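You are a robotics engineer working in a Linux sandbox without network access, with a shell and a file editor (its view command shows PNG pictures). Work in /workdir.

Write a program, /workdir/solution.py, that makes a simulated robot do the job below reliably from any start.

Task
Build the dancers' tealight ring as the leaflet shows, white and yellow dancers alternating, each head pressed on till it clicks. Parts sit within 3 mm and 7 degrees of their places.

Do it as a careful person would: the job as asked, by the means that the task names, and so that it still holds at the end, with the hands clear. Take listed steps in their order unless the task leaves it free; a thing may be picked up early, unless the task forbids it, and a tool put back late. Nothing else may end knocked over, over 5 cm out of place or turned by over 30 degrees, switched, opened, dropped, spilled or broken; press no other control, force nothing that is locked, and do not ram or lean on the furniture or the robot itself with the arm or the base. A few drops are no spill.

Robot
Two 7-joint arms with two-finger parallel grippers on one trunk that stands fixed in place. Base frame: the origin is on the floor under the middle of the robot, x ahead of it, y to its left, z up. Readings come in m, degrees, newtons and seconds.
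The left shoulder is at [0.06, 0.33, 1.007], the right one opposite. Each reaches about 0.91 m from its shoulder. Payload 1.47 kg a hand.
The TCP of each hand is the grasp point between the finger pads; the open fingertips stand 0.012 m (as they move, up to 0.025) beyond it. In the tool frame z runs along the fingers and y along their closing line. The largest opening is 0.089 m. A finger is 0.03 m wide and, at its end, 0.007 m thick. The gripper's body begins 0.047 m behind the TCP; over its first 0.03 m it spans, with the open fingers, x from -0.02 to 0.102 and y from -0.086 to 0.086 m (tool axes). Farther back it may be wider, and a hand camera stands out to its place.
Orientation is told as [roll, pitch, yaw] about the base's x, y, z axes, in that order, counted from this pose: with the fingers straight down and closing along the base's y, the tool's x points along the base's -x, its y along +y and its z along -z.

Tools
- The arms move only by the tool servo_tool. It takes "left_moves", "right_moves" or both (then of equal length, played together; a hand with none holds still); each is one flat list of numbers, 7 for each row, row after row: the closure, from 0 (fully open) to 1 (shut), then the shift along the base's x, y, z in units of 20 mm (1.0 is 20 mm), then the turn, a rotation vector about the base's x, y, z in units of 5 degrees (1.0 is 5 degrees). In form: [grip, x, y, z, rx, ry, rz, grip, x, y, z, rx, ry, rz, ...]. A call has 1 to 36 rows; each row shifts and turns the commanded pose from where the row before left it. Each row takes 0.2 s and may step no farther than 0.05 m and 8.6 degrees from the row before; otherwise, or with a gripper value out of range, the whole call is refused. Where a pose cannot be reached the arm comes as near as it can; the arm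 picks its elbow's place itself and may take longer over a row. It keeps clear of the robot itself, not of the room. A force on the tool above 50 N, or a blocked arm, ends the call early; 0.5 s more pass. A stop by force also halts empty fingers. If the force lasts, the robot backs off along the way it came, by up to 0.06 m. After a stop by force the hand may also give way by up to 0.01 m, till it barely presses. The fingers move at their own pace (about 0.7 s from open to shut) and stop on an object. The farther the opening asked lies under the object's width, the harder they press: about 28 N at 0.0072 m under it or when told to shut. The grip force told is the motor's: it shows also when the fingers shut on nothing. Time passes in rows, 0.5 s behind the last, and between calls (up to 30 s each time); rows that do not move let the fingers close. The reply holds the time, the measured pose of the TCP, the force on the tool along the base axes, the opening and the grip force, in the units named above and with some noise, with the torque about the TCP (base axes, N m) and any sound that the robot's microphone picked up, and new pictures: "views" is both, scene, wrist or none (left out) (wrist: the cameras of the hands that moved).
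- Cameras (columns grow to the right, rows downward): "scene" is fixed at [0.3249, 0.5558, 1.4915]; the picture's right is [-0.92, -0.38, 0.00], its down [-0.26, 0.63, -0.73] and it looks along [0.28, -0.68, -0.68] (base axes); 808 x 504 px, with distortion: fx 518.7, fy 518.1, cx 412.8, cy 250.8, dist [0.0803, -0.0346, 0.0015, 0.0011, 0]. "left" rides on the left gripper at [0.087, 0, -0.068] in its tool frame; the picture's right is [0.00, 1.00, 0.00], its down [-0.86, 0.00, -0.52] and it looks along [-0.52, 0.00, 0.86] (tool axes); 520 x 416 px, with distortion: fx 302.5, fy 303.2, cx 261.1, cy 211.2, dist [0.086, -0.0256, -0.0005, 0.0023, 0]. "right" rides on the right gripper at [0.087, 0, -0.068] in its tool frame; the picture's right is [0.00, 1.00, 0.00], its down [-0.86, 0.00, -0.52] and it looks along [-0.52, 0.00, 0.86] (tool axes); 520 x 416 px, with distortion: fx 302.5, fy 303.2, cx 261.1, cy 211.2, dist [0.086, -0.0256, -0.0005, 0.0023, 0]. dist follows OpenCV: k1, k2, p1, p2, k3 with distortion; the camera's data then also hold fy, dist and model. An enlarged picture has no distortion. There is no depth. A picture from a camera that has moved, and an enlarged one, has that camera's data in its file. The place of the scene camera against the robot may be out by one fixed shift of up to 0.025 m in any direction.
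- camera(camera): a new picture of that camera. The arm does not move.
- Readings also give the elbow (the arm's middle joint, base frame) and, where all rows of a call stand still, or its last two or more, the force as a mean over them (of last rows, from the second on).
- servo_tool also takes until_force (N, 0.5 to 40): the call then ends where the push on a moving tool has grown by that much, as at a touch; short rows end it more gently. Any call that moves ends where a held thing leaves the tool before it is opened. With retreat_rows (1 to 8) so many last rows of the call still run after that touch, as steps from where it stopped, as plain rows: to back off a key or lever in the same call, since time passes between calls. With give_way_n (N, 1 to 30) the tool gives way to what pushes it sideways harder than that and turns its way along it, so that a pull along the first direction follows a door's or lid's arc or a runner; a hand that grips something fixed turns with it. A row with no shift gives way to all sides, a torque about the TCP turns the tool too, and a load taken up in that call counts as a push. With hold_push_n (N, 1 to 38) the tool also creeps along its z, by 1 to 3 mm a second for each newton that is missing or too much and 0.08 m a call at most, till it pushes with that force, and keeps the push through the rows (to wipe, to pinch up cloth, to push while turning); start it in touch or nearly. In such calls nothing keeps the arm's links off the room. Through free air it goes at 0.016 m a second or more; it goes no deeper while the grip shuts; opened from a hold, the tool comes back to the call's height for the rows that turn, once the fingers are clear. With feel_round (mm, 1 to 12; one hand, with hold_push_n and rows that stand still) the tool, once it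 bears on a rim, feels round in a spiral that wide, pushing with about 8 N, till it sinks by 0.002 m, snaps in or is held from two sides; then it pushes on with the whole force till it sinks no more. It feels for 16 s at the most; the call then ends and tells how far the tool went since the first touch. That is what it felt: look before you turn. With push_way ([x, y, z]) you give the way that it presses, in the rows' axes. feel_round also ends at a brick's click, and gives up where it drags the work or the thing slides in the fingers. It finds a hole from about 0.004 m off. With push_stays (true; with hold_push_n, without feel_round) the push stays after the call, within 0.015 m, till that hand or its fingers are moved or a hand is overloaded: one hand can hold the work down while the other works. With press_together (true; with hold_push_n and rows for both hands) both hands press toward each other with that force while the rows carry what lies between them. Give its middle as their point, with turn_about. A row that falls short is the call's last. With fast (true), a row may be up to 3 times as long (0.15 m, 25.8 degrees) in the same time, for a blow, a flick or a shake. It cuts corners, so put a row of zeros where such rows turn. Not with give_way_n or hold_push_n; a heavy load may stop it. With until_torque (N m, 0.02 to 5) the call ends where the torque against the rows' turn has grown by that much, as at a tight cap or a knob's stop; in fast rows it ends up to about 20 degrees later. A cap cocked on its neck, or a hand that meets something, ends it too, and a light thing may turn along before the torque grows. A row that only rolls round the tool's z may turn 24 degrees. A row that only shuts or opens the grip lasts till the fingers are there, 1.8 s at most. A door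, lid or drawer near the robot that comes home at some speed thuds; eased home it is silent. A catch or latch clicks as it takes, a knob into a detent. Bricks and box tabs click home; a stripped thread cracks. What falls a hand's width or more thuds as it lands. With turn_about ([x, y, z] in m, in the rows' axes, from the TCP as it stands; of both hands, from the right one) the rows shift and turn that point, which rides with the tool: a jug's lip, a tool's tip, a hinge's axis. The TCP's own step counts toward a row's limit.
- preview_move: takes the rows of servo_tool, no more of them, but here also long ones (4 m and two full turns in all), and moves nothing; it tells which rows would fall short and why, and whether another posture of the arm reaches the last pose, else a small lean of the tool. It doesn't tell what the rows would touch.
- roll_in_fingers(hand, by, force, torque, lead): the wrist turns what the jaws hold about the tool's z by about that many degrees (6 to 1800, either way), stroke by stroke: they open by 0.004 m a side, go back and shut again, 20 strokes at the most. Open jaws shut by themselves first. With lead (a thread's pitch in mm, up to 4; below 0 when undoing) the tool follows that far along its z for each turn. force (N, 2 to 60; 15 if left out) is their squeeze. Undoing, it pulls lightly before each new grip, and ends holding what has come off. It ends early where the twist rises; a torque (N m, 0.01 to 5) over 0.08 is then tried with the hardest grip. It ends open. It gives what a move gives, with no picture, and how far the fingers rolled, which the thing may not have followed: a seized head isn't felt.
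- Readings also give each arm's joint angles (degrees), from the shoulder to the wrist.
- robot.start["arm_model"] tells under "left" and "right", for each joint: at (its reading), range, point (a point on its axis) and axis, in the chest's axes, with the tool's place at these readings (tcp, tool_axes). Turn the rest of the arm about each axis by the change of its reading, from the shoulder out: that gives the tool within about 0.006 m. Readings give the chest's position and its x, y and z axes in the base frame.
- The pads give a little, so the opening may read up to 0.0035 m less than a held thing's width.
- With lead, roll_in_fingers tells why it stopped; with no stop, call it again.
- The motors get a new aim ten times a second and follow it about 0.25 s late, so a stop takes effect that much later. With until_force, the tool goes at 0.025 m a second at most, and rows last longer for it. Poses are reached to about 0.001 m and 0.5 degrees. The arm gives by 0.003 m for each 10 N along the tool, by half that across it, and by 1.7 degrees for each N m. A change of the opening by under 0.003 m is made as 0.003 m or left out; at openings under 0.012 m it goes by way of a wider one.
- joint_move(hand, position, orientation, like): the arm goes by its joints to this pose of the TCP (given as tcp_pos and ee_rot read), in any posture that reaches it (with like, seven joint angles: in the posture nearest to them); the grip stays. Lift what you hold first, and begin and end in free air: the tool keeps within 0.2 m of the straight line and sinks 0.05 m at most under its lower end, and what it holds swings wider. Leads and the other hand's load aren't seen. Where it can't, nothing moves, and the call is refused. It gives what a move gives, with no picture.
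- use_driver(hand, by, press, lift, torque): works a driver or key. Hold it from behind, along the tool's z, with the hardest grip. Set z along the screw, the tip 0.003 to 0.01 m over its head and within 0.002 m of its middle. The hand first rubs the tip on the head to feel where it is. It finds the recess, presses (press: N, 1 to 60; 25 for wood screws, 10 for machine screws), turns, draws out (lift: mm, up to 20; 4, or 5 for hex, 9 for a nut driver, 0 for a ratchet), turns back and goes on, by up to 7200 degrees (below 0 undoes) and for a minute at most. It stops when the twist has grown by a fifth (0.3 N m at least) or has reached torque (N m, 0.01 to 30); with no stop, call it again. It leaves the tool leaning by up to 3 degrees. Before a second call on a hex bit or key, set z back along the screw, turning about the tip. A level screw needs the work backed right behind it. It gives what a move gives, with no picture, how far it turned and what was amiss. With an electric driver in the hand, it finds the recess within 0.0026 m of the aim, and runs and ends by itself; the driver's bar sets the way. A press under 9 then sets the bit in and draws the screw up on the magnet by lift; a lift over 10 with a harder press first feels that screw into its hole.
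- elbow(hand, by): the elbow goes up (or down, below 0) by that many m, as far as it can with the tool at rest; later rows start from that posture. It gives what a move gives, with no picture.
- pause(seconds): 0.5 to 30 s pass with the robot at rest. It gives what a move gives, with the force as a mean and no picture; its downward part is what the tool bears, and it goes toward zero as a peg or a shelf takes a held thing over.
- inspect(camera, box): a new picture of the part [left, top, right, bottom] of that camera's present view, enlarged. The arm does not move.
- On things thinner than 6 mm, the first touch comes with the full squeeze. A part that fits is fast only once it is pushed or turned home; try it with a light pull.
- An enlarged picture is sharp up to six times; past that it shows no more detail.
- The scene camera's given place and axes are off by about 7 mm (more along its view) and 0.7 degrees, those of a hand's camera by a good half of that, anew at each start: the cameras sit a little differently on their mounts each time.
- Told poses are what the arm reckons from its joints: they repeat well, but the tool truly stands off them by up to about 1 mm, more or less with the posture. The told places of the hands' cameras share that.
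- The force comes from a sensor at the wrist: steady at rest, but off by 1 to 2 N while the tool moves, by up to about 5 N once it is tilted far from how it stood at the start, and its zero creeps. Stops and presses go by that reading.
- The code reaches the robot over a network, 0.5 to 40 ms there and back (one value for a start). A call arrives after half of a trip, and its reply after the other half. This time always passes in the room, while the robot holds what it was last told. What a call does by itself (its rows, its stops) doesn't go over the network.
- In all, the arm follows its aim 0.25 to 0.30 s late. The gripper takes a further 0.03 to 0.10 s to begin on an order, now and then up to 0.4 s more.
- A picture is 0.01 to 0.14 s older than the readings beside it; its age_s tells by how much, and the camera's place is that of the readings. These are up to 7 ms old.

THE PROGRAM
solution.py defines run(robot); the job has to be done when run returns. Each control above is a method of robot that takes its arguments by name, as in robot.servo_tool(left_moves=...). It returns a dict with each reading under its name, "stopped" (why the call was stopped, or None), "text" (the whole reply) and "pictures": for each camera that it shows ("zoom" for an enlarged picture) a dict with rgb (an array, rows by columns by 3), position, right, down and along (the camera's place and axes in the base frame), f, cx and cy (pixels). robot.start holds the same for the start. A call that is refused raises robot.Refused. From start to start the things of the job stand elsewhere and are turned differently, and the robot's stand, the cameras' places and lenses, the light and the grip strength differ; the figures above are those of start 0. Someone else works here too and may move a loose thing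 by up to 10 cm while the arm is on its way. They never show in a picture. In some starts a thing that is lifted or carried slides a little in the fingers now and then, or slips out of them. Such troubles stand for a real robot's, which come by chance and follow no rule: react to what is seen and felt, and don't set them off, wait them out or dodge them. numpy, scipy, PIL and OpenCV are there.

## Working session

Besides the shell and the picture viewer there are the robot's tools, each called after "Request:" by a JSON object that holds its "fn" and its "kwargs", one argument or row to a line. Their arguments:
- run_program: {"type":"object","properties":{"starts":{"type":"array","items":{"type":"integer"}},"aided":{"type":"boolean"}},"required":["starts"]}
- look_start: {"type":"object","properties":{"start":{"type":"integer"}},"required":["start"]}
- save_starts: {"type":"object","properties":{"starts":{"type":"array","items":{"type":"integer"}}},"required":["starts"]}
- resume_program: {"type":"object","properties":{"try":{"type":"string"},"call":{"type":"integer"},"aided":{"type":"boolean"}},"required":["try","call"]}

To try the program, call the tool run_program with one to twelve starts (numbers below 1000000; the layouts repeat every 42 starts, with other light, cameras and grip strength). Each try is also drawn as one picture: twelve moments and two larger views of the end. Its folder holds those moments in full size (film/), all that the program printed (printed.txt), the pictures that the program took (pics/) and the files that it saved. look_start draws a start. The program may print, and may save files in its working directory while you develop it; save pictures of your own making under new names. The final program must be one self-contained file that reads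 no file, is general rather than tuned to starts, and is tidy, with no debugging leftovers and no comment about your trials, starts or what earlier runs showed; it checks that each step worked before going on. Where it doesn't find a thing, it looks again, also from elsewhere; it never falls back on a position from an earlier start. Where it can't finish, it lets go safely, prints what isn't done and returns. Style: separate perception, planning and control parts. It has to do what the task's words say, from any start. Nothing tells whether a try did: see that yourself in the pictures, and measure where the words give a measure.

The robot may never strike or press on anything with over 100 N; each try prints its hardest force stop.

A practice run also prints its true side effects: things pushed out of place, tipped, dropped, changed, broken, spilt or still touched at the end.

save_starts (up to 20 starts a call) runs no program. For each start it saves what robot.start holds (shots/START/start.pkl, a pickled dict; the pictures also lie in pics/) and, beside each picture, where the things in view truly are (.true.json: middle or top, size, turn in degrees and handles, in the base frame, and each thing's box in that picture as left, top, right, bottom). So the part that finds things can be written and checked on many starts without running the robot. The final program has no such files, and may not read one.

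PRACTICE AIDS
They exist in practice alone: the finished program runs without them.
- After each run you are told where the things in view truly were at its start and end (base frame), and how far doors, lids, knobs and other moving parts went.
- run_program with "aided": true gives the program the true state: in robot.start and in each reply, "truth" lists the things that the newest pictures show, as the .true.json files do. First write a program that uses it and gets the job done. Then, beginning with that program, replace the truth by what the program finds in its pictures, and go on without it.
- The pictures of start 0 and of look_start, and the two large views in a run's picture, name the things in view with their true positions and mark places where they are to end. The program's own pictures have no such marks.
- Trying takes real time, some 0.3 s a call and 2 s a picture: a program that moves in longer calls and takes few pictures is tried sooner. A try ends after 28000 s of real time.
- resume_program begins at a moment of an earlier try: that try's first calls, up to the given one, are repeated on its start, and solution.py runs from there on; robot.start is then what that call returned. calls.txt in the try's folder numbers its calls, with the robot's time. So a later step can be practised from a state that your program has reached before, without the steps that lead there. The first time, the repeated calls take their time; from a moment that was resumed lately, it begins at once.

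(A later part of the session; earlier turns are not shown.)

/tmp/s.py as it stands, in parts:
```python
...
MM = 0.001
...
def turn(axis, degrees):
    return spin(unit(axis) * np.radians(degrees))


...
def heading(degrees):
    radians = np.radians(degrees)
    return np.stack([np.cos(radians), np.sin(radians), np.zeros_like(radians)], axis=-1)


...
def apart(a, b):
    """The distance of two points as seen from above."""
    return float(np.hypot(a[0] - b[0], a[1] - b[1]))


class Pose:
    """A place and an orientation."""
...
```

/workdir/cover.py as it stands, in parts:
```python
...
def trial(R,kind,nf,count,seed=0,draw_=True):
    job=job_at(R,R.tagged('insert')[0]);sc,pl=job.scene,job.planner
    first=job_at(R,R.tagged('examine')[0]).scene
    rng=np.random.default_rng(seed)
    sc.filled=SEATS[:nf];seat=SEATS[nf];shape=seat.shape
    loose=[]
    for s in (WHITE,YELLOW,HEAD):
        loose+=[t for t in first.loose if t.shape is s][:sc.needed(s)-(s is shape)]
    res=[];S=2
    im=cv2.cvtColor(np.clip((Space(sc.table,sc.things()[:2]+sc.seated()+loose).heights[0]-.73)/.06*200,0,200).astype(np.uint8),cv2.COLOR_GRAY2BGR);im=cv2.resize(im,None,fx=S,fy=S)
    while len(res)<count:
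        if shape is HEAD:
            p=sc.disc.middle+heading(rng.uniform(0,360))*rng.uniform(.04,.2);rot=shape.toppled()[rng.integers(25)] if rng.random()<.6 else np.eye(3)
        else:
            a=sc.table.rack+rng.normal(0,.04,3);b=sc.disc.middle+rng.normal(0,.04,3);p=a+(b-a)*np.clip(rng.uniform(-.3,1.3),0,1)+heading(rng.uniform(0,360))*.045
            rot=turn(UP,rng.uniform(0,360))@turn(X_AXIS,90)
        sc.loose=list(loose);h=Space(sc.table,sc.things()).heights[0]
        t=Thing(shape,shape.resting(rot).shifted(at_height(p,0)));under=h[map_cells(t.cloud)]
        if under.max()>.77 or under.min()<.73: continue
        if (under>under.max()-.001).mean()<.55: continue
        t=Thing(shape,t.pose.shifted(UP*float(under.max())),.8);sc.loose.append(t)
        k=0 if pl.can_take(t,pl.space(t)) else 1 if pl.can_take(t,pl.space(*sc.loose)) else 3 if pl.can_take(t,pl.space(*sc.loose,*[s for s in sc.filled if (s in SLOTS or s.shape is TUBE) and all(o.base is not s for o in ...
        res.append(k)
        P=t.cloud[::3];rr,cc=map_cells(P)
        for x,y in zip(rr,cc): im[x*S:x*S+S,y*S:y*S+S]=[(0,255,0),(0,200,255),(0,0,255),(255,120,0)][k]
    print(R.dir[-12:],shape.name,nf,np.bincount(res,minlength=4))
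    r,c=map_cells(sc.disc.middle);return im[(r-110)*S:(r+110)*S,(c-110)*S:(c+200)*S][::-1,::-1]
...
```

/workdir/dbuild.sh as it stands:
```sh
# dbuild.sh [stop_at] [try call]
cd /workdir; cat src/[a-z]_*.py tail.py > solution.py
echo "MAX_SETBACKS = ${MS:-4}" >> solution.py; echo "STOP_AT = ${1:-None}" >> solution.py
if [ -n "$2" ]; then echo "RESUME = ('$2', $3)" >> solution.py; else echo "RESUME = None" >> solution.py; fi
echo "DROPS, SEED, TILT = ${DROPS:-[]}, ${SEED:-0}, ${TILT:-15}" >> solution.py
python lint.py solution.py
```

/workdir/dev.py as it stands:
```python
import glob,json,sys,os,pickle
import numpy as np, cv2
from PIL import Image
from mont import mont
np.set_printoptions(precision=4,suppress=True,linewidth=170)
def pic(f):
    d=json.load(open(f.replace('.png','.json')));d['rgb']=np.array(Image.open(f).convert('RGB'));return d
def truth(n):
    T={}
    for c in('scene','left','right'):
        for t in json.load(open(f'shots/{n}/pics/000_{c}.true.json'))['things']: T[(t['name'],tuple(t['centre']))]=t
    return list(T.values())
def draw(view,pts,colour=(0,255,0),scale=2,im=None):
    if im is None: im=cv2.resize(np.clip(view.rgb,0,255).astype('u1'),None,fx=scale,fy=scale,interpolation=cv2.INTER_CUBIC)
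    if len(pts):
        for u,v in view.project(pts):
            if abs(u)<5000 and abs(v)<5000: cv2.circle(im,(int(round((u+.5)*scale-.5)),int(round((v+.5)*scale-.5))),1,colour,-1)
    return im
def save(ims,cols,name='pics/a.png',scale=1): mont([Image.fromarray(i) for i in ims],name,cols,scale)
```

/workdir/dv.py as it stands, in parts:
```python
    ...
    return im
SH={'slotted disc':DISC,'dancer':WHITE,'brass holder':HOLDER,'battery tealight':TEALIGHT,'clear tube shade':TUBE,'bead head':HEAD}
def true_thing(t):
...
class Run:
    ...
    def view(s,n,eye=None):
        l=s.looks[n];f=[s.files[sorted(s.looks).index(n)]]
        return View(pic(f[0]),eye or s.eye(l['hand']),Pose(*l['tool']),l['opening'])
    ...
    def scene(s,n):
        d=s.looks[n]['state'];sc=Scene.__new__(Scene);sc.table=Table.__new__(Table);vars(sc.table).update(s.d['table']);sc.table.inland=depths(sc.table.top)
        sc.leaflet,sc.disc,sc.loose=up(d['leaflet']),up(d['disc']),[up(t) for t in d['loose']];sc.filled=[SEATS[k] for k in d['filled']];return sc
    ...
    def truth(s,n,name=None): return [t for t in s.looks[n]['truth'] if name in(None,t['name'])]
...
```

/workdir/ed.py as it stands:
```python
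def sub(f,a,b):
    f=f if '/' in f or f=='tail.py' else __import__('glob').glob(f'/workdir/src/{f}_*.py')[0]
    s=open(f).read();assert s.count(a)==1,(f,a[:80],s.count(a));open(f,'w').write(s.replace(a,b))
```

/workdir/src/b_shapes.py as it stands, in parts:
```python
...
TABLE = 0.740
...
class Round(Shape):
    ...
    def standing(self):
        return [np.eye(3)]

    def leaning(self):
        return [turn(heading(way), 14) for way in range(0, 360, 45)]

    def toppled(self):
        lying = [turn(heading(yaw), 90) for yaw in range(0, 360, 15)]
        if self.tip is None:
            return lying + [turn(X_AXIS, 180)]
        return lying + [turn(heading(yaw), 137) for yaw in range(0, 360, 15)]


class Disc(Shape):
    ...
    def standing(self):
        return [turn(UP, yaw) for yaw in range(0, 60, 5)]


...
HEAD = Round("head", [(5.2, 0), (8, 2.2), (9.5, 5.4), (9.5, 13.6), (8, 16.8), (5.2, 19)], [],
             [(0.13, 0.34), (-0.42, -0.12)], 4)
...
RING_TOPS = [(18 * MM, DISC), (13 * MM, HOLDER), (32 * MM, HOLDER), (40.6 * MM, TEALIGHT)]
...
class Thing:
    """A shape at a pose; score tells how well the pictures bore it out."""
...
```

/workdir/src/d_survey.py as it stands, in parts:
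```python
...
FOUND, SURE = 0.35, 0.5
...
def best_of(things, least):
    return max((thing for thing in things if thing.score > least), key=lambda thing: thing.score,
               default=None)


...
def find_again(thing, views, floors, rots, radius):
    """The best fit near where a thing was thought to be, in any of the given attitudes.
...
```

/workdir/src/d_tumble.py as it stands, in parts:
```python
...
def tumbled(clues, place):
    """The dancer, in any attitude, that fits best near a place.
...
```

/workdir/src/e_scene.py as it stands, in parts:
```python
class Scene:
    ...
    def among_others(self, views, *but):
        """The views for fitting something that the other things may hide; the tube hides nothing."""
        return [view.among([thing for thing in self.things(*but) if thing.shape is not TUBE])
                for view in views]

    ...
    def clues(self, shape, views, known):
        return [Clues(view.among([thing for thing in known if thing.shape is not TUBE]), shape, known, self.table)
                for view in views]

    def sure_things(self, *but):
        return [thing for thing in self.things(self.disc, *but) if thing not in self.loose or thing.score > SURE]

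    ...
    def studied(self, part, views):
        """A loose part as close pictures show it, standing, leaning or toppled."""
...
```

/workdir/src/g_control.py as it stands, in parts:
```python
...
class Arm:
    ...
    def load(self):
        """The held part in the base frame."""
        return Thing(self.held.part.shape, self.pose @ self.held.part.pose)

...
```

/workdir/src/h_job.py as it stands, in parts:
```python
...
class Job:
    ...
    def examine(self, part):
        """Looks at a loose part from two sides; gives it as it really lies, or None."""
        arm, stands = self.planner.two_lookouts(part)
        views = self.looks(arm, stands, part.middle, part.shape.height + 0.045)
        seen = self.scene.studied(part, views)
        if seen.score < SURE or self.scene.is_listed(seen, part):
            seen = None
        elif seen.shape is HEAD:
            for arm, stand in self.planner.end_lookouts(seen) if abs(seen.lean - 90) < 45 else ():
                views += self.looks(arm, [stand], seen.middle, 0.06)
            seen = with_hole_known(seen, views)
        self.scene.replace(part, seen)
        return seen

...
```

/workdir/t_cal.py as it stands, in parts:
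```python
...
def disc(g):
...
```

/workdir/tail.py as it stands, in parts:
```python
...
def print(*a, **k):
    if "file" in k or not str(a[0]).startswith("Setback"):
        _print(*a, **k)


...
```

```bash
cd /workdir && grep -a "studied head" runs/0[1-3]*/log.txt | awk -F'tilt ' '{split($2,a," "); t=a[1]+0; if((t>10&&t<80)||(t>100&&t<170)) print}' | cut -c1-190; grep -n "def find_again" -A42 src/d_survey.py; grep -n "def hole_darkness" -A40 src/d_survey.py
```

```text
runs/016_start8/log.txt:[475  630.6] studied head [ 0.4627 -0.236   0.7511] lean 31.3 yaw -0.2 sc 0.85 | err [-0.3 -0.   1.1] tilt 148 yaw 55.0 (1.1s)
runs/027_start101/log.txt:[882 1579.0] studied head [ 0.4955 -0.2292  0.7579] lean 90.0 yaw 23.1 sc 0.68 | err [-0.5  0.8 -1.1] tilt 39 yaw -74.0 (0.8s)
runs/035_start176/log.txt:[525  708.9] studied head [ 0.4238 -0.1163  0.7496] lean 0.0 yaw 0.2 sc 0.75 | err [-1.2  0.7 -1.4] tilt 39 yaw -66.0 (0.8s)
runs/035_start176/log.txt:[564  778.7] studied head [ 0.4234 -0.117   0.7499] lean 90.0 yaw 42.9 sc 0.77 | err [-1.6 -0.  -1.1] tilt 39 yaw -66.0 (1.0s)
129:def find_again(thing, views, floors, rots, radius):
130-    """The best fit near where a thing was thought to be, in any of the given attitudes.
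131-
132-    A head is nearly a ball, so its fit is kept from leaning either way.
133-    """
134-    shape, step = thing.shape, max(1.5 * MM, radius / 15)
135-    twist = (0.1, 0.1, 10) if shape is HEAD else 8
136-    shifts = level_grid(thing.middle - radius, thing.middle + radius, step).reshape(-1, 3)
137-    rough = [hit for pose in placed(shape, rots, floors)
138-             for hit in searched(shape, views, [(pose, shifts)], step, 1)]
139-    rough = sorted(rough, key=lambda hit: -hit.score)[:6] + [thing]
140-    return best_of([refined(shape, views, hit.pose, 3 * MM, twist, reach=1.2 * step) for hit in rough], -1)
141-
142-
143-def calibrate(views, disc):
144-    """Fits a camera's seat on its hand to views of the disc from all round; gives the disc."""
145-    eye = views[0].eye
146-
147-    def disc_pose(numbers):
148-        return Pose(disc.pose.pos + at_height(numbers[6:8], 0), spin(UP * numbers[8]) @ disc.pose.rot)
149-
150-    def mount(numbers):
151-        return Pose(numbers[:3], spin(numbers[3:6]))
152-
153-    def cameras(numbers):
154-        back = disc_pose(numbers).inverse()
155-        return [back @ view.tool @ view.on_tool @ mount(numbers) for view in views]
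156-
157-    def misfit(numbers):
158-        shown = [view.pixels(camera.to_local(DISC.middle))
159-                 for view, camera in zip(views, cameras(numbers))]
160-        return np.append(np.subtract(shown, middles) / 2, numbers / spreads)
161-
162-    shifts = level_grid((-0.05, -0.05), (0.05, 0.05), 2.5 * MM).reshape(-1, 3)
163-    middles = [view.project(disc.middle + shifts[agreement(DISC, [view], disc.pose, shifts, 2 * MM).argmax()])
164-               for view in views]
165-    spreads = np.array([4 * MM, 4 * MM, 7 * MM, 0.01, 0.01, 0.01, 0.02, 0.02, 0.05])
166-    rough = least_squares(misfit, np.zeros(len(spreads)), x_scale=spreads, loss="soft_l1").x
167-    numbers = align(DISC, views, cameras, spreads, np.geomspace(5 * MM, 0.4 * MM, 10), rough)
168-    eye.mount = mount(numbers)
169-    fits = [judged(DISC, [view], disc_pose(numbers)) for view in views]
170-    if len(fits) < 3 or min(fit.score for fit in fits) < FOUND:
171-        eye.mount = Pose()
176:def hole_darkness(view, head, end):
177-    """How much darker than its rim the middle of one end of a head looks."""
178-    inner, outer = (np.vstack([ring(radius * MM, HEAD.height * end, 24)[0] for radius in radii])
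179-                    for radii in ((0.7, 1.4, 2.1), (4.4, 5.0)))
180-    pixels = [view.project(head.pose.to_world(points)) for points in (inner, outer)]
181-    middle, rim = (np.percentile(view.sample(spot[None]).sum(axis=2), 25) for spot in pixels)
182-    return 1 - middle / max(rim, 1)
183-
184-
185-def with_hole_known(head, views):
186-    """The head with its foot at the hole's end, or None if the views show neither end."""
187-    signs = [0.0, 0.0]
188-    for end, outward in enumerate((-head.pose.axis, head.pose.axis)):
189-        slants = [angle_between(outward, view.pose.pos - head.middle) for view in views]
190-        if min(slants) < 65:
191-            signs[end] = hole_darkness(views[np.argmin(slants)], head, end) - HOLE_DARKNESS
192-    if not any(signs):
193-        return None
194-    if signs[0] > signs[1]:
195-        return head
196-    return Thing(HEAD, head.pose.turned(turn(head.pose.rot[:, 0], 180), head.middle), head.score)
```

```bash
cd /workdir && grep -n "^FOUND\|SURE =" src/*.py; cat > t_hd.py <<'E'
from dv import *
import sys
def studied2(self, part, views):
    shape, views = part.shape, self.among_others(views, part)
    floors = self.table.floors(part.middle, shape.width / 2)
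    floors += [TABLE + top for top, under in RING_TOPS if apart(part.middle, self.disc.middle) < (under.width + shape.height) / 2]
    fit = find_again(part, views, floors, shape.standing(), 7 * MM)
    wide=fit.score<SURE
    if wide: fit = find_again(part, views, floors, shape.standing(), 24 * MM)
    a=find_again(fit, views, floors, shape.toppled(), 4 * MM)
    b=find_again(fit, views, floors, [turn(heading(yaw), 38) for yaw in range(0, 360, 15)], 4 * MM)
    return wide,fit,a,b
names=[os.path.basename(d) for d in sorted(glob.glob('runs/0[1-3]*'))][int(sys.argv[1])::2]
rows=[]
for name in names:
    if int(name[:3])<16: continue
    try: R=Run(name)
    except Exception as e: continue
    ns=sorted(R.looks); L=open(R.dir+'/log.txt',errors='ignore').read().splitlines()
    for line in L:
        if 'studied head' in line and 'err' in line:
            n=int(line[1:4]); i=ns.index(n); two=ns[i-1:i+1]
            try:
                sc=R.scene(n); vs=[R.view(m) for m in two]
            except Exception as e: break
            # aimed point: nearest loose head to where the two views look
            c=np.array([float(x) for x in line.split('[')[2].split(']')[0].split()])
            hs=[p for p in sc.loose if p.shape is HEAD and np.linalg.norm(p.middle-c)<0.02]
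            part=hs[0] if hs else Thing(HEAD,Pose(c-HEAD.middle))
            w,f,a,b=studied2(sc,part,vs)
            ts=R.truth(n,'bead head')
            if not ts: continue
            t=min(ts,key=lambda t:np.linalg.norm(t['centre']-f.middle))
            old=float(line.split(' sc ')[1].split()[0])
            rows.append((name,n,w,old,f.score,a.score,a.lean,b.score,b.lean,t['tilt'],np.linalg.norm(t['centre']-f.middle)*1e3))
pickle.dump(rows,open(f'hd{sys.argv[1]}.pkl','wb'))
E
(timeout 560 python t_hd.py 0 > o1.txt 2>&1 &) ; timeout 560 python t_hd.py 1 > o2.txt 2>&1; sleep 15; cat o1.txt o2.txt; ls -la hd?.pkl
```

```text
src/d_survey.py:6:FOUND, SURE = 0.35, 0.5
Traceback (most recent call last):
  File "/workdir/t_hd.py", line 22, in <module>
    n=int(line[1:4]); i=ns.index(n); two=ns[i-1:i+1]
                        ~~~~~~~~^^^
ValueError: 101 is not in list
-rw-r--r-- 1 agent agent 11713 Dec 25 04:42 hd1.pkl
```

```bash
cd /workdir && sed -i 's/n=int(line\[1:4\])/n=int(line[1:].split()[0])/' t_hd.py && (timeout 560 python t_hd.py 0 > o1.txt 2>&1 &) ; timeout 560 python t_hd.py 1 > o2.txt 2>&1; while pgrep -f t_hd.py >/dev/null; do sleep 3; done; cat o1.txt o2.txt; python - <<'E'
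import pickle,numpy as np
rows=pickle.load(open('/workdir/hd0.pkl','rb'))+pickle.load(open('/workdir/hd1.pkl','rb'))
print(len(rows))
for r in rows:
    name,n,w,old,f,a,al,b,bl,tilt,err=r
    t=min(tilt,180-tilt)
    best=max(f+0.01,a)
    cls=0 if f+0.01>=a or min(al,180-al)<20 else 90
    if (w and max(f,a)>0.45) or b>best-0.02 or (abs(cls-t)>20 and max(f,a)>0.5): print(name,n,'wide' if w else '',f'old {old:.2f} up {f:.2f} top {a:.2f}@{al:.0f} lean {b:.2f}@{bl:.0f} tilt {tilt} err {err:.1f}')
E
```

```text
341
016_start12 305  old 0.86 up 0.86 top 0.86@0 lean 0.86@0 tilt 0 err 2.3
016_start12 339  old 0.84 up 0.84 top 0.84@180 lean 0.84@0 tilt 0 err 0.9
016_start12 373  old 0.87 up 0.87 top 0.87@0 lean 0.87@0 tilt 0 err 2.4
016_start12 406  old 0.85 up 0.85 top 0.85@0 lean 0.85@0 tilt 0 err 2.4
016_start12 439  old 0.86 up 0.87 top 0.87@180 lean 0.87@0 tilt 0 err 2.9
016_start12 472  old 0.82 up 0.83 top 0.83@0 lean 0.83@0 tilt 0 err 2.8
016_start6 291  old 0.84 up 0.84 top 0.84@180 lean 0.84@0 tilt 0 err 1.3
016_start6 364  old 0.84 up 0.84 top 0.84@180 lean 0.84@0 tilt 0 err 1.0
016_start6 397  old 0.81 up 0.82 top 0.82@0 lean 0.82@0 tilt 0 err 0.7
016_start6 431  old 0.85 up 0.85 top 0.85@180 lean 0.85@0 tilt 0 err 1.1
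016_start6 464  old 0.82 up 0.82 top 0.82@0 lean 0.82@0 tilt 0 err 1.0
016_start8 280  old 0.86 up 0.86 top 0.86@180 lean 0.86@0 tilt 0 err 1.6
016_start8 315  old 0.84 up 0.84 top 0.84@180 lean 0.84@0 tilt 0 err 0.9
016_start8 349  old 0.86 up 0.86 top 0.86@0 lean 0.86@0 tilt 0 err 0.7
016_start8 383  old 0.82 up 0.83 top 0.83@180 lean 0.83@0 tilt 0 err 1.0
016_start8 418  old 0.86 up 0.87 top 0.87@180 lean 0.87@0 tilt 0 err 1.8
016_start8 451  old 0.84 up 0.83 top 0.83@0 lean 0.83@0 tilt 180 err 0.7
016_start8 475  old 0.85 up 0.77 top 0.77@0 lean 0.84@38 tilt 148 err 0.5
016_start8 558  old 0.82 up 0.83 top 0.82@0 lean 0.82@0 tilt 180 err 0.8
016_start8 582 wide old 0.22 up 0.83 top 0.83@0 lean 0.83@0 tilt 180 err 0.6
016_start8 587 wide old 0.36 up 0.23 top 0.28@90 lean 0.30@38 tilt 0 err 188.5
016_start8 615  old 0.86 up 0.87 top 0.87@180 lean 0.87@0 tilt 180 err 0.8
016_start8 691 wide old 0.37 up 0.26 top 0.31@180 lean 0.30@38 tilt 0 err 293.2
018_start42 299  old 0.73 up 0.72 top 0.73@180 lean 0.72@0 tilt 0 err 1.5
018_start42 378  old 0.76 up 0.77 top 0.77@180 lean 0.77@0 tilt 0 err 0.9
018_start42 412  old 0.82 up 0.82 top 0.82@0 lean 0.82@0 tilt 0 err 3.4
018_start42 445  old 0.83 up 0.83 top 0.83@180 lean 0.83@0 tilt 0 err 0.7
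018_start42 484  old 0.82 up 0.82 top 0.82@180 lean 0.82@0 tilt 0 err 0.6
018_start42 518  old 0.75 up 0.75 top 0.75@0 lean 0.75@0 tilt 0 err 0.8
018_start47 280  old 0.88 up 0.88 top 0.88@0 lean 0.88@0 tilt 0 err 1.2
018_start47 314  old 0.85 up 0.85 top 0.85@0 lean 0.85@0 tilt 0 err 1.0
018_start47 348  old 0.87 up 0.87 top 0.87@180 lean 0.87@0 tilt 0 err 1.2
018_start47 383  old 0.84 up 0.84 top 0.84@0 lean 0.84@0 tilt 0 err 0.7
018_start47 417  old 0.85 up 0.85 top 0.85@0 lean 0.85@0 tilt 0 err 1.4
018_start47 450  old 0.85 up 0.87 top 0.87@180 lean 0.86@0 tilt 0 err 1.0
018_start56 295  old 0.87 up 0.87 top 0.87@180 lean 0.87@0 tilt 0 err 0.1
018_start56 333  old 0.85 up 0.85 top 0.85@0 lean 0.85@0 tilt 0 err 0.5
018_start56 369  old 0.87 up 0.87 top 0.87@180 lean 0.87@0 tilt 0 err 0.6
018_start56 403  old 0.85 up 0.85 top 0.85@0 lean 0.85@0 tilt 0 err 0.9
018_start56 436  old 0.84 up 0.84 top 0.84@180 lean 0.84@0 tilt 0 err 0.5
018_start56 470  old 0.81 up 0.80 top 0.80@0 lean 0.80@0 tilt 0 err 0.5
018_start58 53  old 0.85 up 0.85 top 0.85@0 lean 0.85@0 tilt 0 err 1.6
018_start58 357  old 0.85 up 0.85 top 0.85@0 lean 0.85@0 tilt 0 err 0.8
018_start58 394  old 0.86 up 0.86 top 0.86@0 lean 0.86@0 tilt 0 err 1.4
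018_start58 477  old 0.85 up 0.85 top 0.85@0 lean 0.85@0 tilt 0 err 1.4
018_start60 285  old 0.83 up 0.83 top 0.83@180 lean 0.83@0 tilt 0 err 2.3
018_start60 316  old 0.84 up 0.84 top 0.84@180 lean 0.84@0 tilt 0 err 1.5
018_start60 350  old 0.87 up 0.87 top 0.87@180 lean 0.87@0 tilt 0 err 1.4
018_start60 385  old 0.84 up 0.85 top 0.85@180 lean 0.84@0 tilt 0 err 1.1
018_start60 419  old 0.85 up 0.85 top 0.85@180 lean 0.85@0 tilt 0 err 2.1
018_start60 461 wide old 0.27 up 0.24 top 0.32@90 lean 0.35@38 tilt 0 err 129.3
018_start60 466 wide old 0.37 up 0.29 top 0.36@90 lean 0.36@38 tilt 0 err 179.4
018_start60 471 wide old 0.34 up 0.32 top 0.33@90 lean 0.34@38 tilt 0 err 236.1
018_start60 475 wide old 0.26 up 0.25 top 0.25@180 lean 0.24@0 tilt 0 err 287.6
018_start60 499  old 0.84 up 0.84 top 0.84@180 lean 0.84@0 tilt 0 err 2.6
018_start60 534  old 0.82 up 0.83 top 0.82@180 lean 0.82@0 tilt 0 err 1.9
023_start100 53  old 0.83 up 0.83 top 0.83@0 lean 0.83@0 tilt 0 err 1.1
023_start87 654  old 0.84 up 0.84 top 0.84@0 lean 0.84@0 tilt 0 err 0.8
023_start87 699  old 0.82 up 0.82 top 0.82@0 lean 0.82@0 tilt 0 err 0.9
023_start87 736  old 0.79 up 0.79 top 0.79@180 lean 0.79@0 tilt 0 err 1.8
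023_start87 759  old 0.87 up 0.87 top 0.87@0 lean 0.87@0 tilt 0 err 1.4
023_start87 792  old 0.84 up 0.84 top 0.84@180 lean 0.84@0 tilt 0 err 1.4
023_start87 827  old 0.78 up 0.78 top 0.78@0 lean 0.78@0 tilt 0 err 0.8
023_start87 860  old 0.82 up 0.82 top 0.82@0 lean 0.82@0 tilt 0 err 0.4
023_start91 217 wide old 0.26 up 0.38 top 0.42@90 lean 0.52@38 tilt 0 err 295.9
023_start91 487  old 0.85 up 0.85 top 0.85@180 lean 0.84@0 tilt 0 err 0.8
023_start91 522  old 0.83 up 0.83 top 0.83@0 lean 0.83@0 tilt 0 err 0.9
023_start91 558  old 0.85 up 0.85 top 0.85@180 lean 0.85@0 tilt 0 err 1.3
023_start91 592  old 0.87 up 0.87 top 0.87@180 lean 0.87@0 tilt 0 err 0.2
023_start91 629  old 0.79 up 0.79 top 0.79@0 lean 0.79@0 tilt 0 err 0.5
023_start91 665  old 0.83 up 0.83 top 0.83@0 lean 0.83@0 tilt 0 err 0.9
023_start91 700 wide old 0.12 up 0.18 top 0.25@90 lean 0.26@38 tilt 0 err 275.9
023_start91 705 wide old 0.33 up 0.28 top 0.30@90 lean 0.28@38 tilt 0 err 307.8
023_start91 714 wide old 0.31 up 0.25 top 0.30@90 lean 0.31@38 tilt 0 err 154.3
023_start91 737 wide old 0.32 up 0.23 top 0.26@90 lean 0.26@38 tilt 0 err 150.5
023_start91 746 wide old 0.28 up 0.20 top 0.23@90 lean 0.23@38 tilt 0 err 157.1
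023_start91 773 wide old 0.24 up 0.25 top 0.27@90 lean 0.28@38 tilt 0 err 277.5
023_start91 778 wide old 0.25 up 0.23 top 0.27@90 lean 0.26@0 tilt 0 err 326.3
023_start91 807 wide old 0.29 up 0.27 top 0.31@90 lean 0.31@38 tilt 0 err 159.7
023_start91 812 wide old 0.37 up 0.29 top 0.34@90 lean 0.33@38 tilt 0 err 316.4
023_start91 835 wide old 0.39 up 0.32 top 0.38@90 lean 0.40@38 tilt 0 err 158.2
023_start91 840 wide old 0.32 up 0.26 top 0.32@90 lean 0.32@38 tilt 0 err 317.1
023_start91 845 wide old 0.26 up 0.25 top 0.29@90 lean 0.30@38 tilt 0 err 252.1
023_start91 882 wide old 0.33 up 0.33 top 0.34@90 lean 0.35@38 tilt 0 err 269.0
023_start91 906 wide old 0.35 up 0.32 top 0.33@90 lean 0.32@0 tilt 0 err 161.0
023_start91 911 wide old 0.24 up 0.20 top 0.22@90 lean 0.27@38 tilt 0 err 318.3
023_start91 916 wide old 0.22 up 0.23 top 0.23@90 lean 0.23@0 tilt 0 err 266.6
023_start91 940 wide old 0.36 up 0.27 top 0.36@90 lean 0.37@38 tilt 0 err 158.2
023_start91 949 wide old 0.19 up 0.19 top 0.23@90 lean 0.21@0 tilt 0 err 161.3
023_start91 977 wide old 0.24 up 0.17 top 0.28@90 lean 0.29@38 tilt 0 err 320.9
023_start91 982 wide old 0.33 up 0.31 top 0.34@90 lean 0.33@0 tilt 0 err 268.3
023_start91 987 wide old 0.32 up 0.22 top 0.31@90 lean 0.32@38 tilt 0 err 315.5
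023_start91 1025 wide old 0.29 up 0.21 top 0.27@90 lean 0.27@38 tilt 0 err 283.7
023_start91 1030 wide old 0.36 up 0.21 top 0.34@90 lean 0.35@38 tilt 0 err 318.9
025_start102 473  old 0.84 up 0.84 top 0.84@0 lean 0.84@0 tilt 0 err 0.8
025_start102 511  old 0.82 up 0.82 top 0.82@0 lean 0.82@0 tilt 0 err 1.2
025_start126 589  old 0.84 up 0.84 top 0.84@180 lean 0.84@0 tilt 0 err 0.5
025_start126 612  old 0.82 up 0.82 top 0.82@180 lean 0.82@0 tilt 0 err 1.1
025_start126 687 wide old -0.00 up 0.52 top 0.52@0 lean 0.52@0 tilt 0 err 12.1
025_start126 691  old 0.82 up 0.82 top 0.82@180 lean 0.82@0 tilt 0 err 0.5
025_start132 475  old 0.84 up 0.84 top 0.84@180 lean 0.84@0 tilt 0 err 1.4
025_start132 511  old 0.54 up 0.79 top 0.79@180 lean 0.79@0 tilt 0 err 0.9
025_start132 518 wide old -0.00 up 0.54 top 0.63@180 lean 0.66@38 tilt 0 err 24.5
025_start132 522 wide old 0.00 up 0.00 top 0.00@90 lean 0.01@38 tilt 0 err 33.3
025_start132 552  old 0.85 up 0.85 top 0.85@0 lean 0.85@0 tilt 0 err 1.4
025_start134 192 wide old 0.39 up 0.32 top 0.39@90 lean 0.37@38 tilt 0 err 97.4
025_start134 368 wide old 0.38 up 0.32 top 0.39@90 lean 0.37@38 tilt 0 err 95.1
027_start103 831  old 0.85 up 0.85 top 0.85@180 lean 0.85@0 tilt 0 err 2.0
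027_start103 868  old 0.85 up 0.85 top 0.85@180 lean 0.85@0 tilt 0 err 1.0
027_start129 637  old 0.85 up 0.85 top 0.85@0 lean 0.85@0 tilt 0 err 0.8
027_start129 714  old 0.88 up 0.88 top 0.88@0 lean 0.88@0 tilt 0 err 1.5
027_start129 740  old 0.88 up 0.88 top 0.88@180 lean 0.87@0 tilt 0 err 0.6
027_start131 528  old 0.85 up 0.85 top 0.85@180 lean 0.85@0 tilt 0 err 1.0
027_start131 565  old 0.82 up 0.82 top 0.82@180 lean 0.82@0 tilt 0 err 0.9
027_start134 500  old 0.85 up 0.85 top 0.85@180 lean 0.85@0 tilt 0 err 0.8
027_start134 536 wide old 0.31 up 0.40 top 0.40@0 lean 0.40@0 tilt 0 err 248.6
027_start134 541  old 0.81 up 0.81 top 0.81@180 lean 0.80@0 tilt 0 err 0.5
034_start171 300  old 0.84 up 0.84 top 0.84@0 lean 0.84@0 tilt 0 err 1.3
034_start171 336  old 0.88 up 0.88 top 0.88@180 lean 0.88@0 tilt 0 err 1.9
034_start171 407 wide old 0.02 up 0.14 top 0.25@0 lean 0.30@38 tilt 90 err 179.4
034_start171 437  old 0.85 up 0.85 top 0.85@180 lean 0.85@0 tilt 0 err 1.7
034_start171 476  old 0.87 up 0.87 top 0.87@180 lean 0.87@0 tilt 0 err 1.3
034_start171 505  old 0.88 up 0.88 top 0.88@0 lean 0.88@0 tilt 0 err 1.2
034_start171 572  old 0.83 up 0.83 top 0.83@90 lean 0.83@90 tilt 90 err 1.7
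034_start171 610  old 0.86 up 0.86 top 0.86@0 lean 0.86@0 tilt 0 err 1.5
034_start171 644  old 0.87 up 0.87 top 0.87@0 lean 0.87@0 tilt 0 err 1.4
034_start171 680  old 0.82 up 0.82 top 0.82@0 lean 0.82@0 tilt 0 err 0.7
034_start171 714 wide old -0.00 up -0.00 top -0.00@0 lean -0.00@0 tilt 0 err 102.9
034_start171 719  old 0.82 up 0.82 top 0.82@180 lean 0.81@0 tilt 0 err 1.2
035_start135 310  old 0.86 up 0.86 top 0.86@0 lean 0.86@0 tilt 0 err 1.0
035_start135 345  old 0.85 up 0.85 top 0.85@180 lean 0.85@0 tilt 0 err 0.6
035_start135 383  old 0.81 up 0.81 top 0.81@180 lean 0.80@0 tilt 0 err 0.4
035_start135 416  old 0.82 up 0.82 top 0.82@180 lean 0.82@0 tilt 0 err 0.3
035_start135 450  old 0.84 up 0.84 top 0.84@0 lean 0.84@0 tilt 0 err 0.5
035_start135 486  old 0.88 up 0.88 top 0.88@180 lean 0.87@0 tilt 0 err 0.5
035_start137 290  old 0.83 up 0.83 top 0.83@0 lean 0.83@0 tilt 0 err 0.5
035_start137 326  old 0.87 up 0.87 top 0.87@180 lean 0.87@0 tilt 0 err 1.2
035_start137 361  old 0.84 up 0.84 top 0.84@0 lean 0.84@0 tilt 0 err 0.7
035_start137 394  old 0.84 up 0.84 top 0.84@180 lean 0.84@0 tilt 0 err 0.2
035_start137 432  old 0.85 up 0.85 top 0.85@0 lean 0.85@0 tilt 0 err 1.5
035_start137 466  old 0.82 up 0.82 top 0.82@0 lean 0.82@0 tilt 0 err 0.7
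035_start139 347  old 0.84 up 0.84 top 0.84@180 lean 0.83@0 tilt 0 err 0.3
035_start139 380  old 0.83 up 0.83 top 0.83@180 lean 0.83@0 tilt 0 err 0.6
035_start139 415  old 0.86 up 0.86 top 0.86@0 lean 0.86@0 tilt 0 err 1.1
035_start139 450  old 0.81 up 0.81 top 0.81@0 lean 0.81@0 tilt 0 err 1.2
035_start139 485  old 0.86 up 0.86 top 0.86@180 lean 0.86@0 tilt 0 err 1.6
035_start139 561 wide old 0.32 up 0.73 top 0.84@90 lean 0.78@38 tilt 90 err 1.3
035_start139 566  old 0.84 up 0.84 top 0.84@0 lean 0.84@0 tilt 0 err 2.0
035_start139 604 wide old 0.32 up 0.32 top 0.33@180 lean 0.32@0 tilt 90 err 199.0
035_start139 609 wide old 0.28 up 0.25 top 0.24@0 lean 0.25@38 tilt 0 err 161.7
035_start139 638 wide old -0.00 up -0.00 top -0.00@0 lean -0.00@0 tilt 90 err 53.9
035_start139 642 wide old 0.38 up 0.17 top 0.39@0 lean 0.39@0 tilt 90 err 24.0
035_start139 679 wide old 0.45 up 0.77 top 0.86@90 lean 0.82@38 tilt 90 err 0.8
035_start139 683 wide old 0.36 up 0.32 top 0.34@90 lean 0.38@38 tilt 0 err 163.2
035_start139 693 wide old 0.29 up 0.25 top 0.28@90 lean 0.30@38 tilt 90 err 213.5
035_start139 726 wide old -0.03 up 0.47 top 0.46@0 lean 0.46@0 tilt 90 err 10.4
035_start139 800  old 0.86 up 0.86 top 0.86@0 lean 0.86@0 tilt 0 err 1.0
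035_start141 287  old 0.84 up 0.84 top 0.84@0 lean 0.84@0 tilt 0 err 1.9
035_start141 324  old 0.77 up 0.77 top 0.77@0 lean 0.77@0 tilt 0 err 1.4
035_start141 364  old 0.84 up 0.84 top 0.84@0 lean 0.84@0 tilt 0 err 1.2
035_start141 398  old 0.85 up 0.85 top 0.85@180 lean 0.85@0 tilt 0 err 0.9
035_start141 433  old 0.85 up 0.85 top 0.86@0 lean 0.86@0 tilt 0 err 1.4
035_start141 467  old 0.83 up 0.83 top 0.83@180 lean 0.82@0 tilt 0 err 1.0
035_start143 290  old 0.78 up 0.78 top 0.78@180 lean 0.78@0 tilt 0 err 0.3
035_start143 323  old 0.87 up 0.87 top 0.87@0 lean 0.87@0 tilt 0 err 0.8
035_start143 356  old 0.86 up 0.86 top 0.86@0 lean 0.86@0 tilt 0 err 0.9
035_start143 391  old 0.86 up 0.86 top 0.86@180 lean 0.86@0 tilt 180 err 0.5
035_start143 451  old 0.83 up 0.83 top 0.83@0 lean 0.83@0 tilt 0 err 1.0
035_start143 484  old 0.84 up 0.84 top 0.84@0 lean 0.84@0 tilt 0 err 0.4
035_start143 519  old 0.84 up 0.84 top 0.84@0 lean 0.84@0 tilt 0 err 1.3
016_start3 363  old 0.83 up 0.83 top 0.83@0 lean 0.83@0 tilt 0 err 1.1
016_start3 400  old 0.84 up 0.84 top 0.84@180 lean 0.84@0 tilt 0 err 1.3
016_start3 437  old 0.88 up 0.88 top 0.88@0 lean 0.88@0 tilt 0 err 1.0
016_start3 473  old 0.83 up 0.83 top 0.83@180 lean 0.83@0 tilt 0 err 0.9
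016_start3 506  old 0.83 up 0.83 top 0.83@180 lean 0.83@0 tilt 0 err 1.5
016_start3 539  old 0.80 up 0.80 top 0.80@0 lean 0.80@0 tilt 0 err 1.5
017_start11 397  old 0.82 up 0.82 top 0.82@0 lean 0.82@0 tilt 0 err 0.5
017_start11 434  old 0.80 up 0.81 top 0.81@0 lean 0.81@0 tilt 0 err 1.2
017_start11 473  old 0.82 up 0.83 top 0.83@180 lean 0.83@0 tilt 0 err 0.6
017_start11 508  old 0.77 up 0.77 top 0.77@0 lean 0.77@0 tilt 0 err 0.9
017_start11 541  old 0.83 up 0.83 top 0.83@0 lean 0.83@0 tilt 0 err 0.5
017_start11 576  old 0.76 up 0.75 top 0.79@90 lean 0.79@38 tilt 90 err 1.7
017_start11 600  old 0.86 up 0.86 top 0.86@180 lean 0.86@0 tilt 0 err 1.0
017_start16 53  old 0.86 up 0.86 top 0.86@0 lean 0.86@0 tilt 0 err 1.8
017_start16 637  old 0.80 up 0.81 top 0.80@0 lean 0.80@0 tilt 0 err 1.2
017_start16 679  old 0.84 up 0.84 top 0.84@180 lean 0.84@0 tilt 0 err 1.2
018_start44 284  old 0.82 up 0.81 top 0.81@0 lean 0.81@0 tilt 0 err 0.9
018_start44 321  old 0.85 up 0.85 top 0.85@0 lean 0.85@0 tilt 0 err 0.8
018_start44 355  old 0.82 up 0.82 top 0.82@0 lean 0.82@0 tilt 0 err 0.6
018_start44 390  old 0.84 up 0.84 top 0.84@180 lean 0.84@0 tilt 0 err 1.7
018_start44 426  old 0.84 up 0.84 top 0.85@180 lean 0.84@0 tilt 0 err 0.6
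018_start52 338  old 0.85 up 0.85 top 0.85@0 lean 0.85@0 tilt 0 err 0.2
018_start52 374  old 0.82 up 0.82 top 0.82@0 lean 0.82@0 tilt 0 err 1.2
018_start52 408  old 0.85 up 0.85 top 0.85@0 lean 0.85@0 tilt 0 err 0.7
018_start52 445  old 0.86 up 0.86 top 0.86@180 lean 0.86@0 tilt 0 err 1.0
018_start52 484  old 0.80 up 0.80 top 0.80@0 lean 0.80@0 tilt 0 err 0.6
018_start52 520  old 0.84 up 0.84 top 0.84@180 lean 0.84@0 tilt 0 err 0.7
018_start55 281  old 0.84 up 0.84 top 0.84@180 lean 0.84@0 tilt 0 err 0.8
018_start55 314  old 0.84 up 0.84 top 0.84@180 lean 0.84@0 tilt 0 err 1.1
018_start55 349  old 0.84 up 0.84 top 0.84@180 lean 0.84@0 tilt 0 err 0.9
018_start55 383  old 0.82 up 0.82 top 0.82@0 lean 0.82@0 tilt 0 err 0.8
018_start55 418  old 0.86 up 0.86 top 0.86@0 lean 0.86@0 tilt 0 err 1.0
018_start55 452  old 0.81 up 0.81 top 0.81@0 lean 0.81@0 tilt 0 err 0.7
018_start57 310  old 0.87 up 0.87 top 0.87@180 lean 0.87@0 tilt 0 err 0.4
018_start57 348  old 0.88 up 0.88 top 0.88@0 lean 0.88@0 tilt 0 err 0.8
018_start57 384  old 0.84 up 0.84 top 0.84@180 lean 0.84@0 tilt 0 err 0.7
018_start57 418  old 0.83 up 0.83 top 0.83@180 lean 0.83@0 tilt 0 err 0.4
018_start57 453  old 0.83 up 0.83 top 0.83@0 lean 0.83@0 tilt 0 err 0.3
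018_start57 486  old 0.85 up 0.85 top 0.85@180 lean 0.85@0 tilt 0 err 0.7
018_start59 281  old 0.86 up 0.86 top 0.86@180 lean 0.86@0 tilt 0 err 2.0
018_start59 315  old 0.89 up 0.89 top 0.89@180 lean 0.89@0 tilt 0 err 0.7
018_start59 349  old 0.88 up 0.88 top 0.88@0 lean 0.88@0 tilt 180 err 0.6
018_start59 415  old 0.87 up 0.86 top 0.86@180 lean 0.86@0 tilt 0 err 0.9
018_start59 448  old 0.79 up 0.80 top 0.79@0 lean 0.79@0 tilt 0 err 0.7
018_start59 482  old 0.85 up 0.84 top 0.85@0 lean 0.85@0 tilt 0 err 0.6
018_start61 297  old 0.86 up 0.86 top 0.86@180 lean 0.86@0 tilt 0 err 2.5
018_start61 332  old 0.84 up 0.84 top 0.84@180 lean 0.84@0 tilt 0 err 1.9
018_start61 367  old 0.85 up 0.85 top 0.85@180 lean 0.85@0 tilt 0 err 0.9
018_start61 400  old 0.85 up 0.85 top 0.85@180 lean 0.85@0 tilt 0 err 1.3
018_start61 436  old 0.81 up 0.81 top 0.81@180 lean 0.81@0 tilt 0 err 1.5
018_start61 471  old 0.84 up 0.84 top 0.85@0 lean 0.85@0 tilt 0 err 0.8
023_start86 221 wide old 0.21 up 0.16 top 0.25@90 lean 0.25@38 tilt 90 err 426.5
025_start127 514  old 0.85 up 0.85 top 0.85@180 lean 0.85@0 tilt 0 err 0.5
025_start127 552  old 0.87 up 0.87 top 0.87@180 lean 0.87@0 tilt 0 err 1.4
025_start127 557  old 0.19 up 0.82 top 0.82@180 lean 0.82@0 tilt 0 err 0.2
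025_start127 561  old 0.83 up 0.83 top 0.83@0 lean 0.83@0 tilt 0 err 0.5
025_start127 565 wide old 0.42 up 0.44 top 0.45@0 lean 0.45@0 tilt 0 err 10.1
025_start127 569  old 0.83 up 0.83 top 0.83@0 lean 0.83@0 tilt 0 err 0.9
027_start101 842  old 0.80 up 0.80 top 0.80@0 lean 0.80@0 tilt 0 err 1.1
027_start101 878  old 0.54 up 0.87 top 0.87@0 lean 0.87@0 tilt 0 err 1.8
027_start101 882  old 0.68 up 0.66 top 0.68@90 lean 0.79@38 tilt 39 err 0.8
027_start101 940 wide old 0.34 up 0.75 top 0.78@90 lean 0.75@0 tilt 90 err 1.7
027_start101 944  old 0.85 up 0.85 top 0.85@0 lean 0.85@0 tilt 0 err 1.8
027_start128 541  old 0.82 up 0.82 top 0.82@180 lean 0.82@0 tilt 0 err 2.0
027_start128 578  old 0.00 up 0.76 top 0.76@180 lean 0.76@0 tilt 0 err 1.7
027_start128 583 wide old 0.52 up 0.32 top 0.35@90 lean 0.34@38 tilt 90 err 527.5
027_start128 591  old 0.77 up 0.77 top 0.77@180 lean 0.76@0 tilt 0 err 2.0
027_start130 461  old 0.85 up 0.85 top 0.85@180 lean 0.84@0 tilt 0 err 1.4
027_start130 498 wide old 0.00 up 0.00 top 0.00@0 lean 0.00@0 tilt 0 err 118.0
027_start130 502  old 0.87 up 0.87 top 0.87@180 lean 0.87@0 tilt 0 err 0.5
027_start133 506  old 0.84 up 0.84 top 0.84@0 lean 0.84@0 tilt 0 err 1.0
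027_start133 543  old 0.12 up 0.85 top 0.85@180 lean 0.85@0 tilt 0 err 1.0
027_start133 548  old 0.85 up 0.82 top 0.85@90 lean 0.83@38 tilt 90 err 3.3
027_start133 553  old 0.85 up 0.85 top 0.85@180 lean 0.85@0 tilt 0 err 0.6
034_start175 288  old 0.84 up 0.84 top 0.84@0 lean 0.84@0 tilt 0 err 1.3
034_start175 323  old 0.84 up 0.84 top 0.84@180 lean 0.84@0 tilt 0 err 0.8
034_start175 357  old 0.85 up 0.85 top 0.85@180 lean 0.85@0 tilt 0 err 2.1
034_start175 390  old 0.83 up 0.83 top 0.83@0 lean 0.83@0 tilt 0 err 1.5
034_start175 425  old 0.83 up 0.83 top 0.83@180 lean 0.83@0 tilt 0 err 2.0
034_start175 458  old 0.82 up 0.82 top 0.82@0 lean 0.82@0 tilt 0 err 1.7
035_start136 357  old 0.83 up 0.83 top 0.83@0 lean 0.83@0 tilt 0 err 1.3
035_start136 391  old 0.84 up 0.84 top 0.84@0 lean 0.84@0 tilt 0 err 1.5
035_start136 425  old 0.84 up 0.84 top 0.84@180 lean 0.84@0 tilt 0 err 0.5
035_start136 458  old 0.85 up 0.85 top 0.85@0 lean 0.85@0 tilt 0 err 0.7
035_start136 493  old 0.86 up 0.86 top 0.86@0 lean 0.86@0 tilt 0 err 0.6
035_start136 527  old 0.82 up 0.82 top 0.82@0 lean 0.82@0 tilt 0 err 0.7
035_start138 466  old 0.85 up 0.85 top 0.85@180 lean 0.85@0 tilt 0 err 1.5
035_start138 499  old 0.84 up 0.84 top 0.84@180 lean 0.84@0 tilt 0 err 1.4
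035_start138 534  old 0.81 up 0.81 top 0.82@0 lean 0.82@0 tilt 0 err 0.9
035_start138 567  old 0.84 up 0.84 top 0.84@0 lean 0.84@0 tilt 0 err 0.6
035_start138 601  old 0.84 up 0.84 top 0.84@180 lean 0.84@0 tilt 0 err 0.9
035_start138 636  old 0.85 up 0.85 top 0.85@180 lean 0.85@0 tilt 0 err 1.3
035_start140 435  old 0.82 up 0.82 top 0.82@180 lean 0.82@0 tilt 0 err 1.9
035_start140 474  old 0.83 up 0.83 top 0.83@180 lean 0.83@0 tilt 0 err 1.8
035_start140 509  old 0.82 up 0.82 top 0.82@0 lean 0.82@0 tilt 0 err 1.7
035_start140 542  old 0.80 up 0.80 top 0.80@0 lean 0.80@0 tilt 0 err 1.8
035_start140 575  old 0.82 up 0.82 top 0.82@0 lean 0.82@0 tilt 0 err 2.1
035_start140 608  old 0.82 up 0.82 top 0.82@180 lean 0.82@0 tilt 0 err 1.4
035_start142 66  old 0.85 up 0.85 top 0.85@0 lean 0.85@0 tilt 0 err 1.0
035_start142 481  old 0.85 up 0.85 top 0.85@0 lean 0.85@0 tilt 0 err 1.1
035_start142 518  old 0.85 up 0.85 top 0.85@0 lean 0.85@0 tilt 0 err 1.5
035_start142 553  old 0.86 up 0.86 top 0.86@180 lean 0.86@0 tilt 0 err 0.9
035_start142 627  old 0.86 up 0.86 top 0.86@180 lean 0.86@0 tilt 0 err 0.7
035_start142 661  old 0.79 up 0.79 top 0.79@0 lean 0.79@0 tilt 0 err 1.5
035_start142 695  old 0.78 up 0.78 top 0.78@0 lean 0.78@0 tilt 0 err 0.6
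035_start176 332  old 0.86 up 0.86 top 0.86@0 lean 0.86@0 tilt 0 err 1.0
035_start176 368  old 0.84 up 0.84 top 0.84@180 lean 0.84@0 tilt 0 err 0.7
035_start176 402  old 0.82 up 0.82 top 0.82@180 lean 0.82@0 tilt 0 err 1.8
035_start176 435  old 0.85 up 0.85 top 0.85@180 lean 0.84@0 tilt 0 err 1.3
035_start176 470  old 0.87 up 0.87 top 0.87@180 lean 0.87@0 tilt 180 err 1.1
035_start176 525  old 0.75 up 0.75 top 0.76@0 lean 0.84@38 tilt 39 err 1.9
035_start176 564  old 0.77 up 0.76 top 0.76@90 lean 0.85@38 tilt 39 err 2.6
035_start176 597 wide old 0.29 up 0.87 top 0.87@0 lean 0.87@0 tilt 180 err 1.4
035_start176 601  old 0.81 up 0.81 top 0.81@0 lean 0.81@0 tilt 0 err 1.5
035_start176 635 wide old 0.35 up 0.23 top 0.33@90 lean 0.35@38 tilt 0 err 183.6
035_start176 640 wide old 0.24 up 0.21 top 0.21@180 lean 0.23@38 tilt 0 err 154.0
035_start176 671  old 0.85 up 0.85 top 0.85@0 lean 0.85@0 tilt 180 err 1.0
035_start176 769  old 0.84 up 0.84 top 0.84@180 lean 0.84@0 tilt 0 err 0.7
```

```bash
cd /workdir && python - <<'E'
from ed import sub
sub('e','''        fit = find_again(part, views, floors, shape.standing(), 7 * MM)
        if isinstance(shape, Dancer):
            other = fit.score < 0.6 and tumbled(self.clues(shape, views, self.sure_things(part)), part.middle)
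        else:
            other = (fit.score < 0.78 or fit.lean > 8 or shape is HEAD) and find_again(
                part, views, floors, shape.toppled() + shape.leaning() * (shape is not HEAD), 10 * MM)
        favour = 0.01 if shape is HEAD else 0.04
        return max(fit, other or fit, key=lambda thing: thing.score + favour * (thing.lean < 20))
''','''        if shape is HEAD:
            return find_head_again(part, views, floors)
        fit = find_again(part, views, floors, shape.standing(), 7 * MM)
        if isinstance(shape, Dancer):
            other = fit.score < 0.6 and tumbled(self.clues(shape, views, self.sure_things(part)), part.middle)
        else:
            other = (fit.score < 0.78 or fit.lean > 8) and find_again(
                part, views, floors, shape.toppled() + shape.leaning(), 10 * MM)
        return max(fit, other or fit, key=lambda thing: thing.score + 0.04 * (thing.lean < 20))
''')
sub('src/d_survey.py','''def calibrate(views, disc):''','''def find_head_again(head, views, floors):
    """A head that may have rolled a little, and may rest on an end, on its side or on a bevel."""
    fit = find_again(head, views, floors, HEAD.standing(), 7 * MM)
    if fit.score < 0.7:
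        fit = best_of([find_again(head, views, floors, HEAD.standing(), 24 * MM)], 0.7) or fit
    bevels = [turn(heading(way), 38) for way in range(0, 360, 15)]
    fits = [(fit, 0), (find_again(fit, views, floors, HEAD.toppled(), 7 * MM), 0.01)]
    if fit.score > SURE:
        fits.append((find_again(fit, views, floors, bevels, 4 * MM), 0.05))
    return max(fits, key=lambda entry: entry[0].score - entry[1])[0]


def calibrate(views, disc):''')
sub('h','if abs(seen.lean - 90) < 45 else ()','if abs(seen.lean - 90) < 60 else ()')
E
grep -n "def best_of" -A6 src/*.py
cat > t_hd.py <<'E'
from dv import *
import sys
names=[os.path.basename(d) for d in sorted(glob.glob('runs/0[1-3]*'))][int(sys.argv[1])::2]
cnt=0
for name in names:
    if int(name[:3])<16: continue
    try: R=Run(name)
    except Exception as e: continue
    ns=sorted(R.looks); L=open(R.dir+'/log.txt',errors='ignore').read().splitlines()
    for line in L:
        if 'studied head' in line and 'err' in line:
            n=int(line[1:].split()[0]); i=ns.index(n); two=ns[i-1:i+1]
            try:
                sc=R.scene(n); vs=[R.view(m) for m in two]
            except Exception as e: break
            c=np.array([float(x) for x in line.split('[')[2].split(']')[0].split()])
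            hs=[p for p in sc.loose if p.shape is HEAD and np.linalg.norm(p.middle-c)<0.02]
            part=hs[0] if hs else Thing(HEAD,Pose(c-HEAD.middle))
            f=sc.studied(part,vs)
            ts=R.truth(n,'bead head')
            if not ts: continue
            cnt+=1
            t=min(ts,key=lambda t:np.linalg.norm(t['centre']-f.middle))
            old=float(line.split(' sc ')[1].split()[0]); err=np.linalg.norm(t['centre']-f.middle)*1e3
            fold=lambda a:min(a,180-a)
            if (old>SURE)!=(f.score>SURE) or f.score>SURE and (err>3.5 or abs(fold(f.lean)-fold(t['tilt']))>10) or 20<fold(f.lean)<60:
                print(name,n,f'old {old:.2f} new {f.score:.2f} lean {f.lean:.0f} tilt',t['tilt'],f'err {err:.1f}',bool(hs))
print(cnt)
E
(timeout 560 python t_hd.py 0 > o1.txt 2>&1 &) ; timeout 560 python t_hd.py 1 > o2.txt 2>&1; while pgrep -f t_hd.py >/dev/null; do sleep 3; done; cat o1.txt o2.txt | head -40
```

```text
src/d_survey.py:115:def best_of(things, least):
src/d_survey.py-116-    return max((thing for thing in things if thing.score > least), key=lambda thing: thing.score,
src/d_survey.py-117-               default=None)
src/d_survey.py-118-
src/d_survey.py-119-
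src/d_survey.py-120-def find_parts(shape, views, low, high, poses, count):
src/d_survey.py-121-    """Candidates for a loose part in a rectangle of the table, the likeliest first."""
016_start8 475 old 0.85 new 0.84 lean 38 tilt 148 err 0.4 False
016_start8 582 old 0.22 new 0.83 lean 0 tilt 180 err 0.6 True
035_start139 561 old 0.32 new 0.84 lean 90 tilt 90 err 0.7 True
035_start139 679 old 0.45 new 0.86 lean 90 tilt 90 err 0.8 True
035_start139 722 old 0.00 new 0.85 lean 90 tilt 90 err 0.9 True
208
017_start11 667 old 0.79 new 0.79 lean 90 tilt 90 err 3.6 True
017_start11 762 old 0.79 new 0.79 lean 90 tilt 90 err 3.6 True
025_start127 557 old 0.19 new 0.82 lean 0 tilt 0 err 0.2 True
027_start101 882 old 0.68 new 0.79 lean 38 tilt 39 err 1.4 True
027_start101 940 old 0.34 new 0.78 lean 90 tilt 90 err 1.6 True
027_start128 578 old 0.00 new 0.76 lean 0 tilt 0 err 1.7 True
027_start128 583 old 0.52 new 0.35 lean 90 tilt 90 err 528.4 True
027_start133 543 old 0.12 new 0.85 lean 0 tilt 0 err 1.0 True
035_start176 525 old 0.75 new 0.84 lean 38 tilt 39 err 2.2 True
035_start176 564 old 0.77 new 0.85 lean 38 tilt 39 err 2.5 True
035_start176 597 old 0.29 new 0.87 lean 0 tilt 180 err 1.4 True
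133
```

```bash
cd /workdir && rm -rf src_bak_036 && cp -r src src_bak_036 && MS=24 DROPS="[[0,1,2,3,4,5,6,7,8],[9,10,11],[12,13,14]]" SEED=5 TILT=6 bash dbuild.sh
```

```text
(no output)
```

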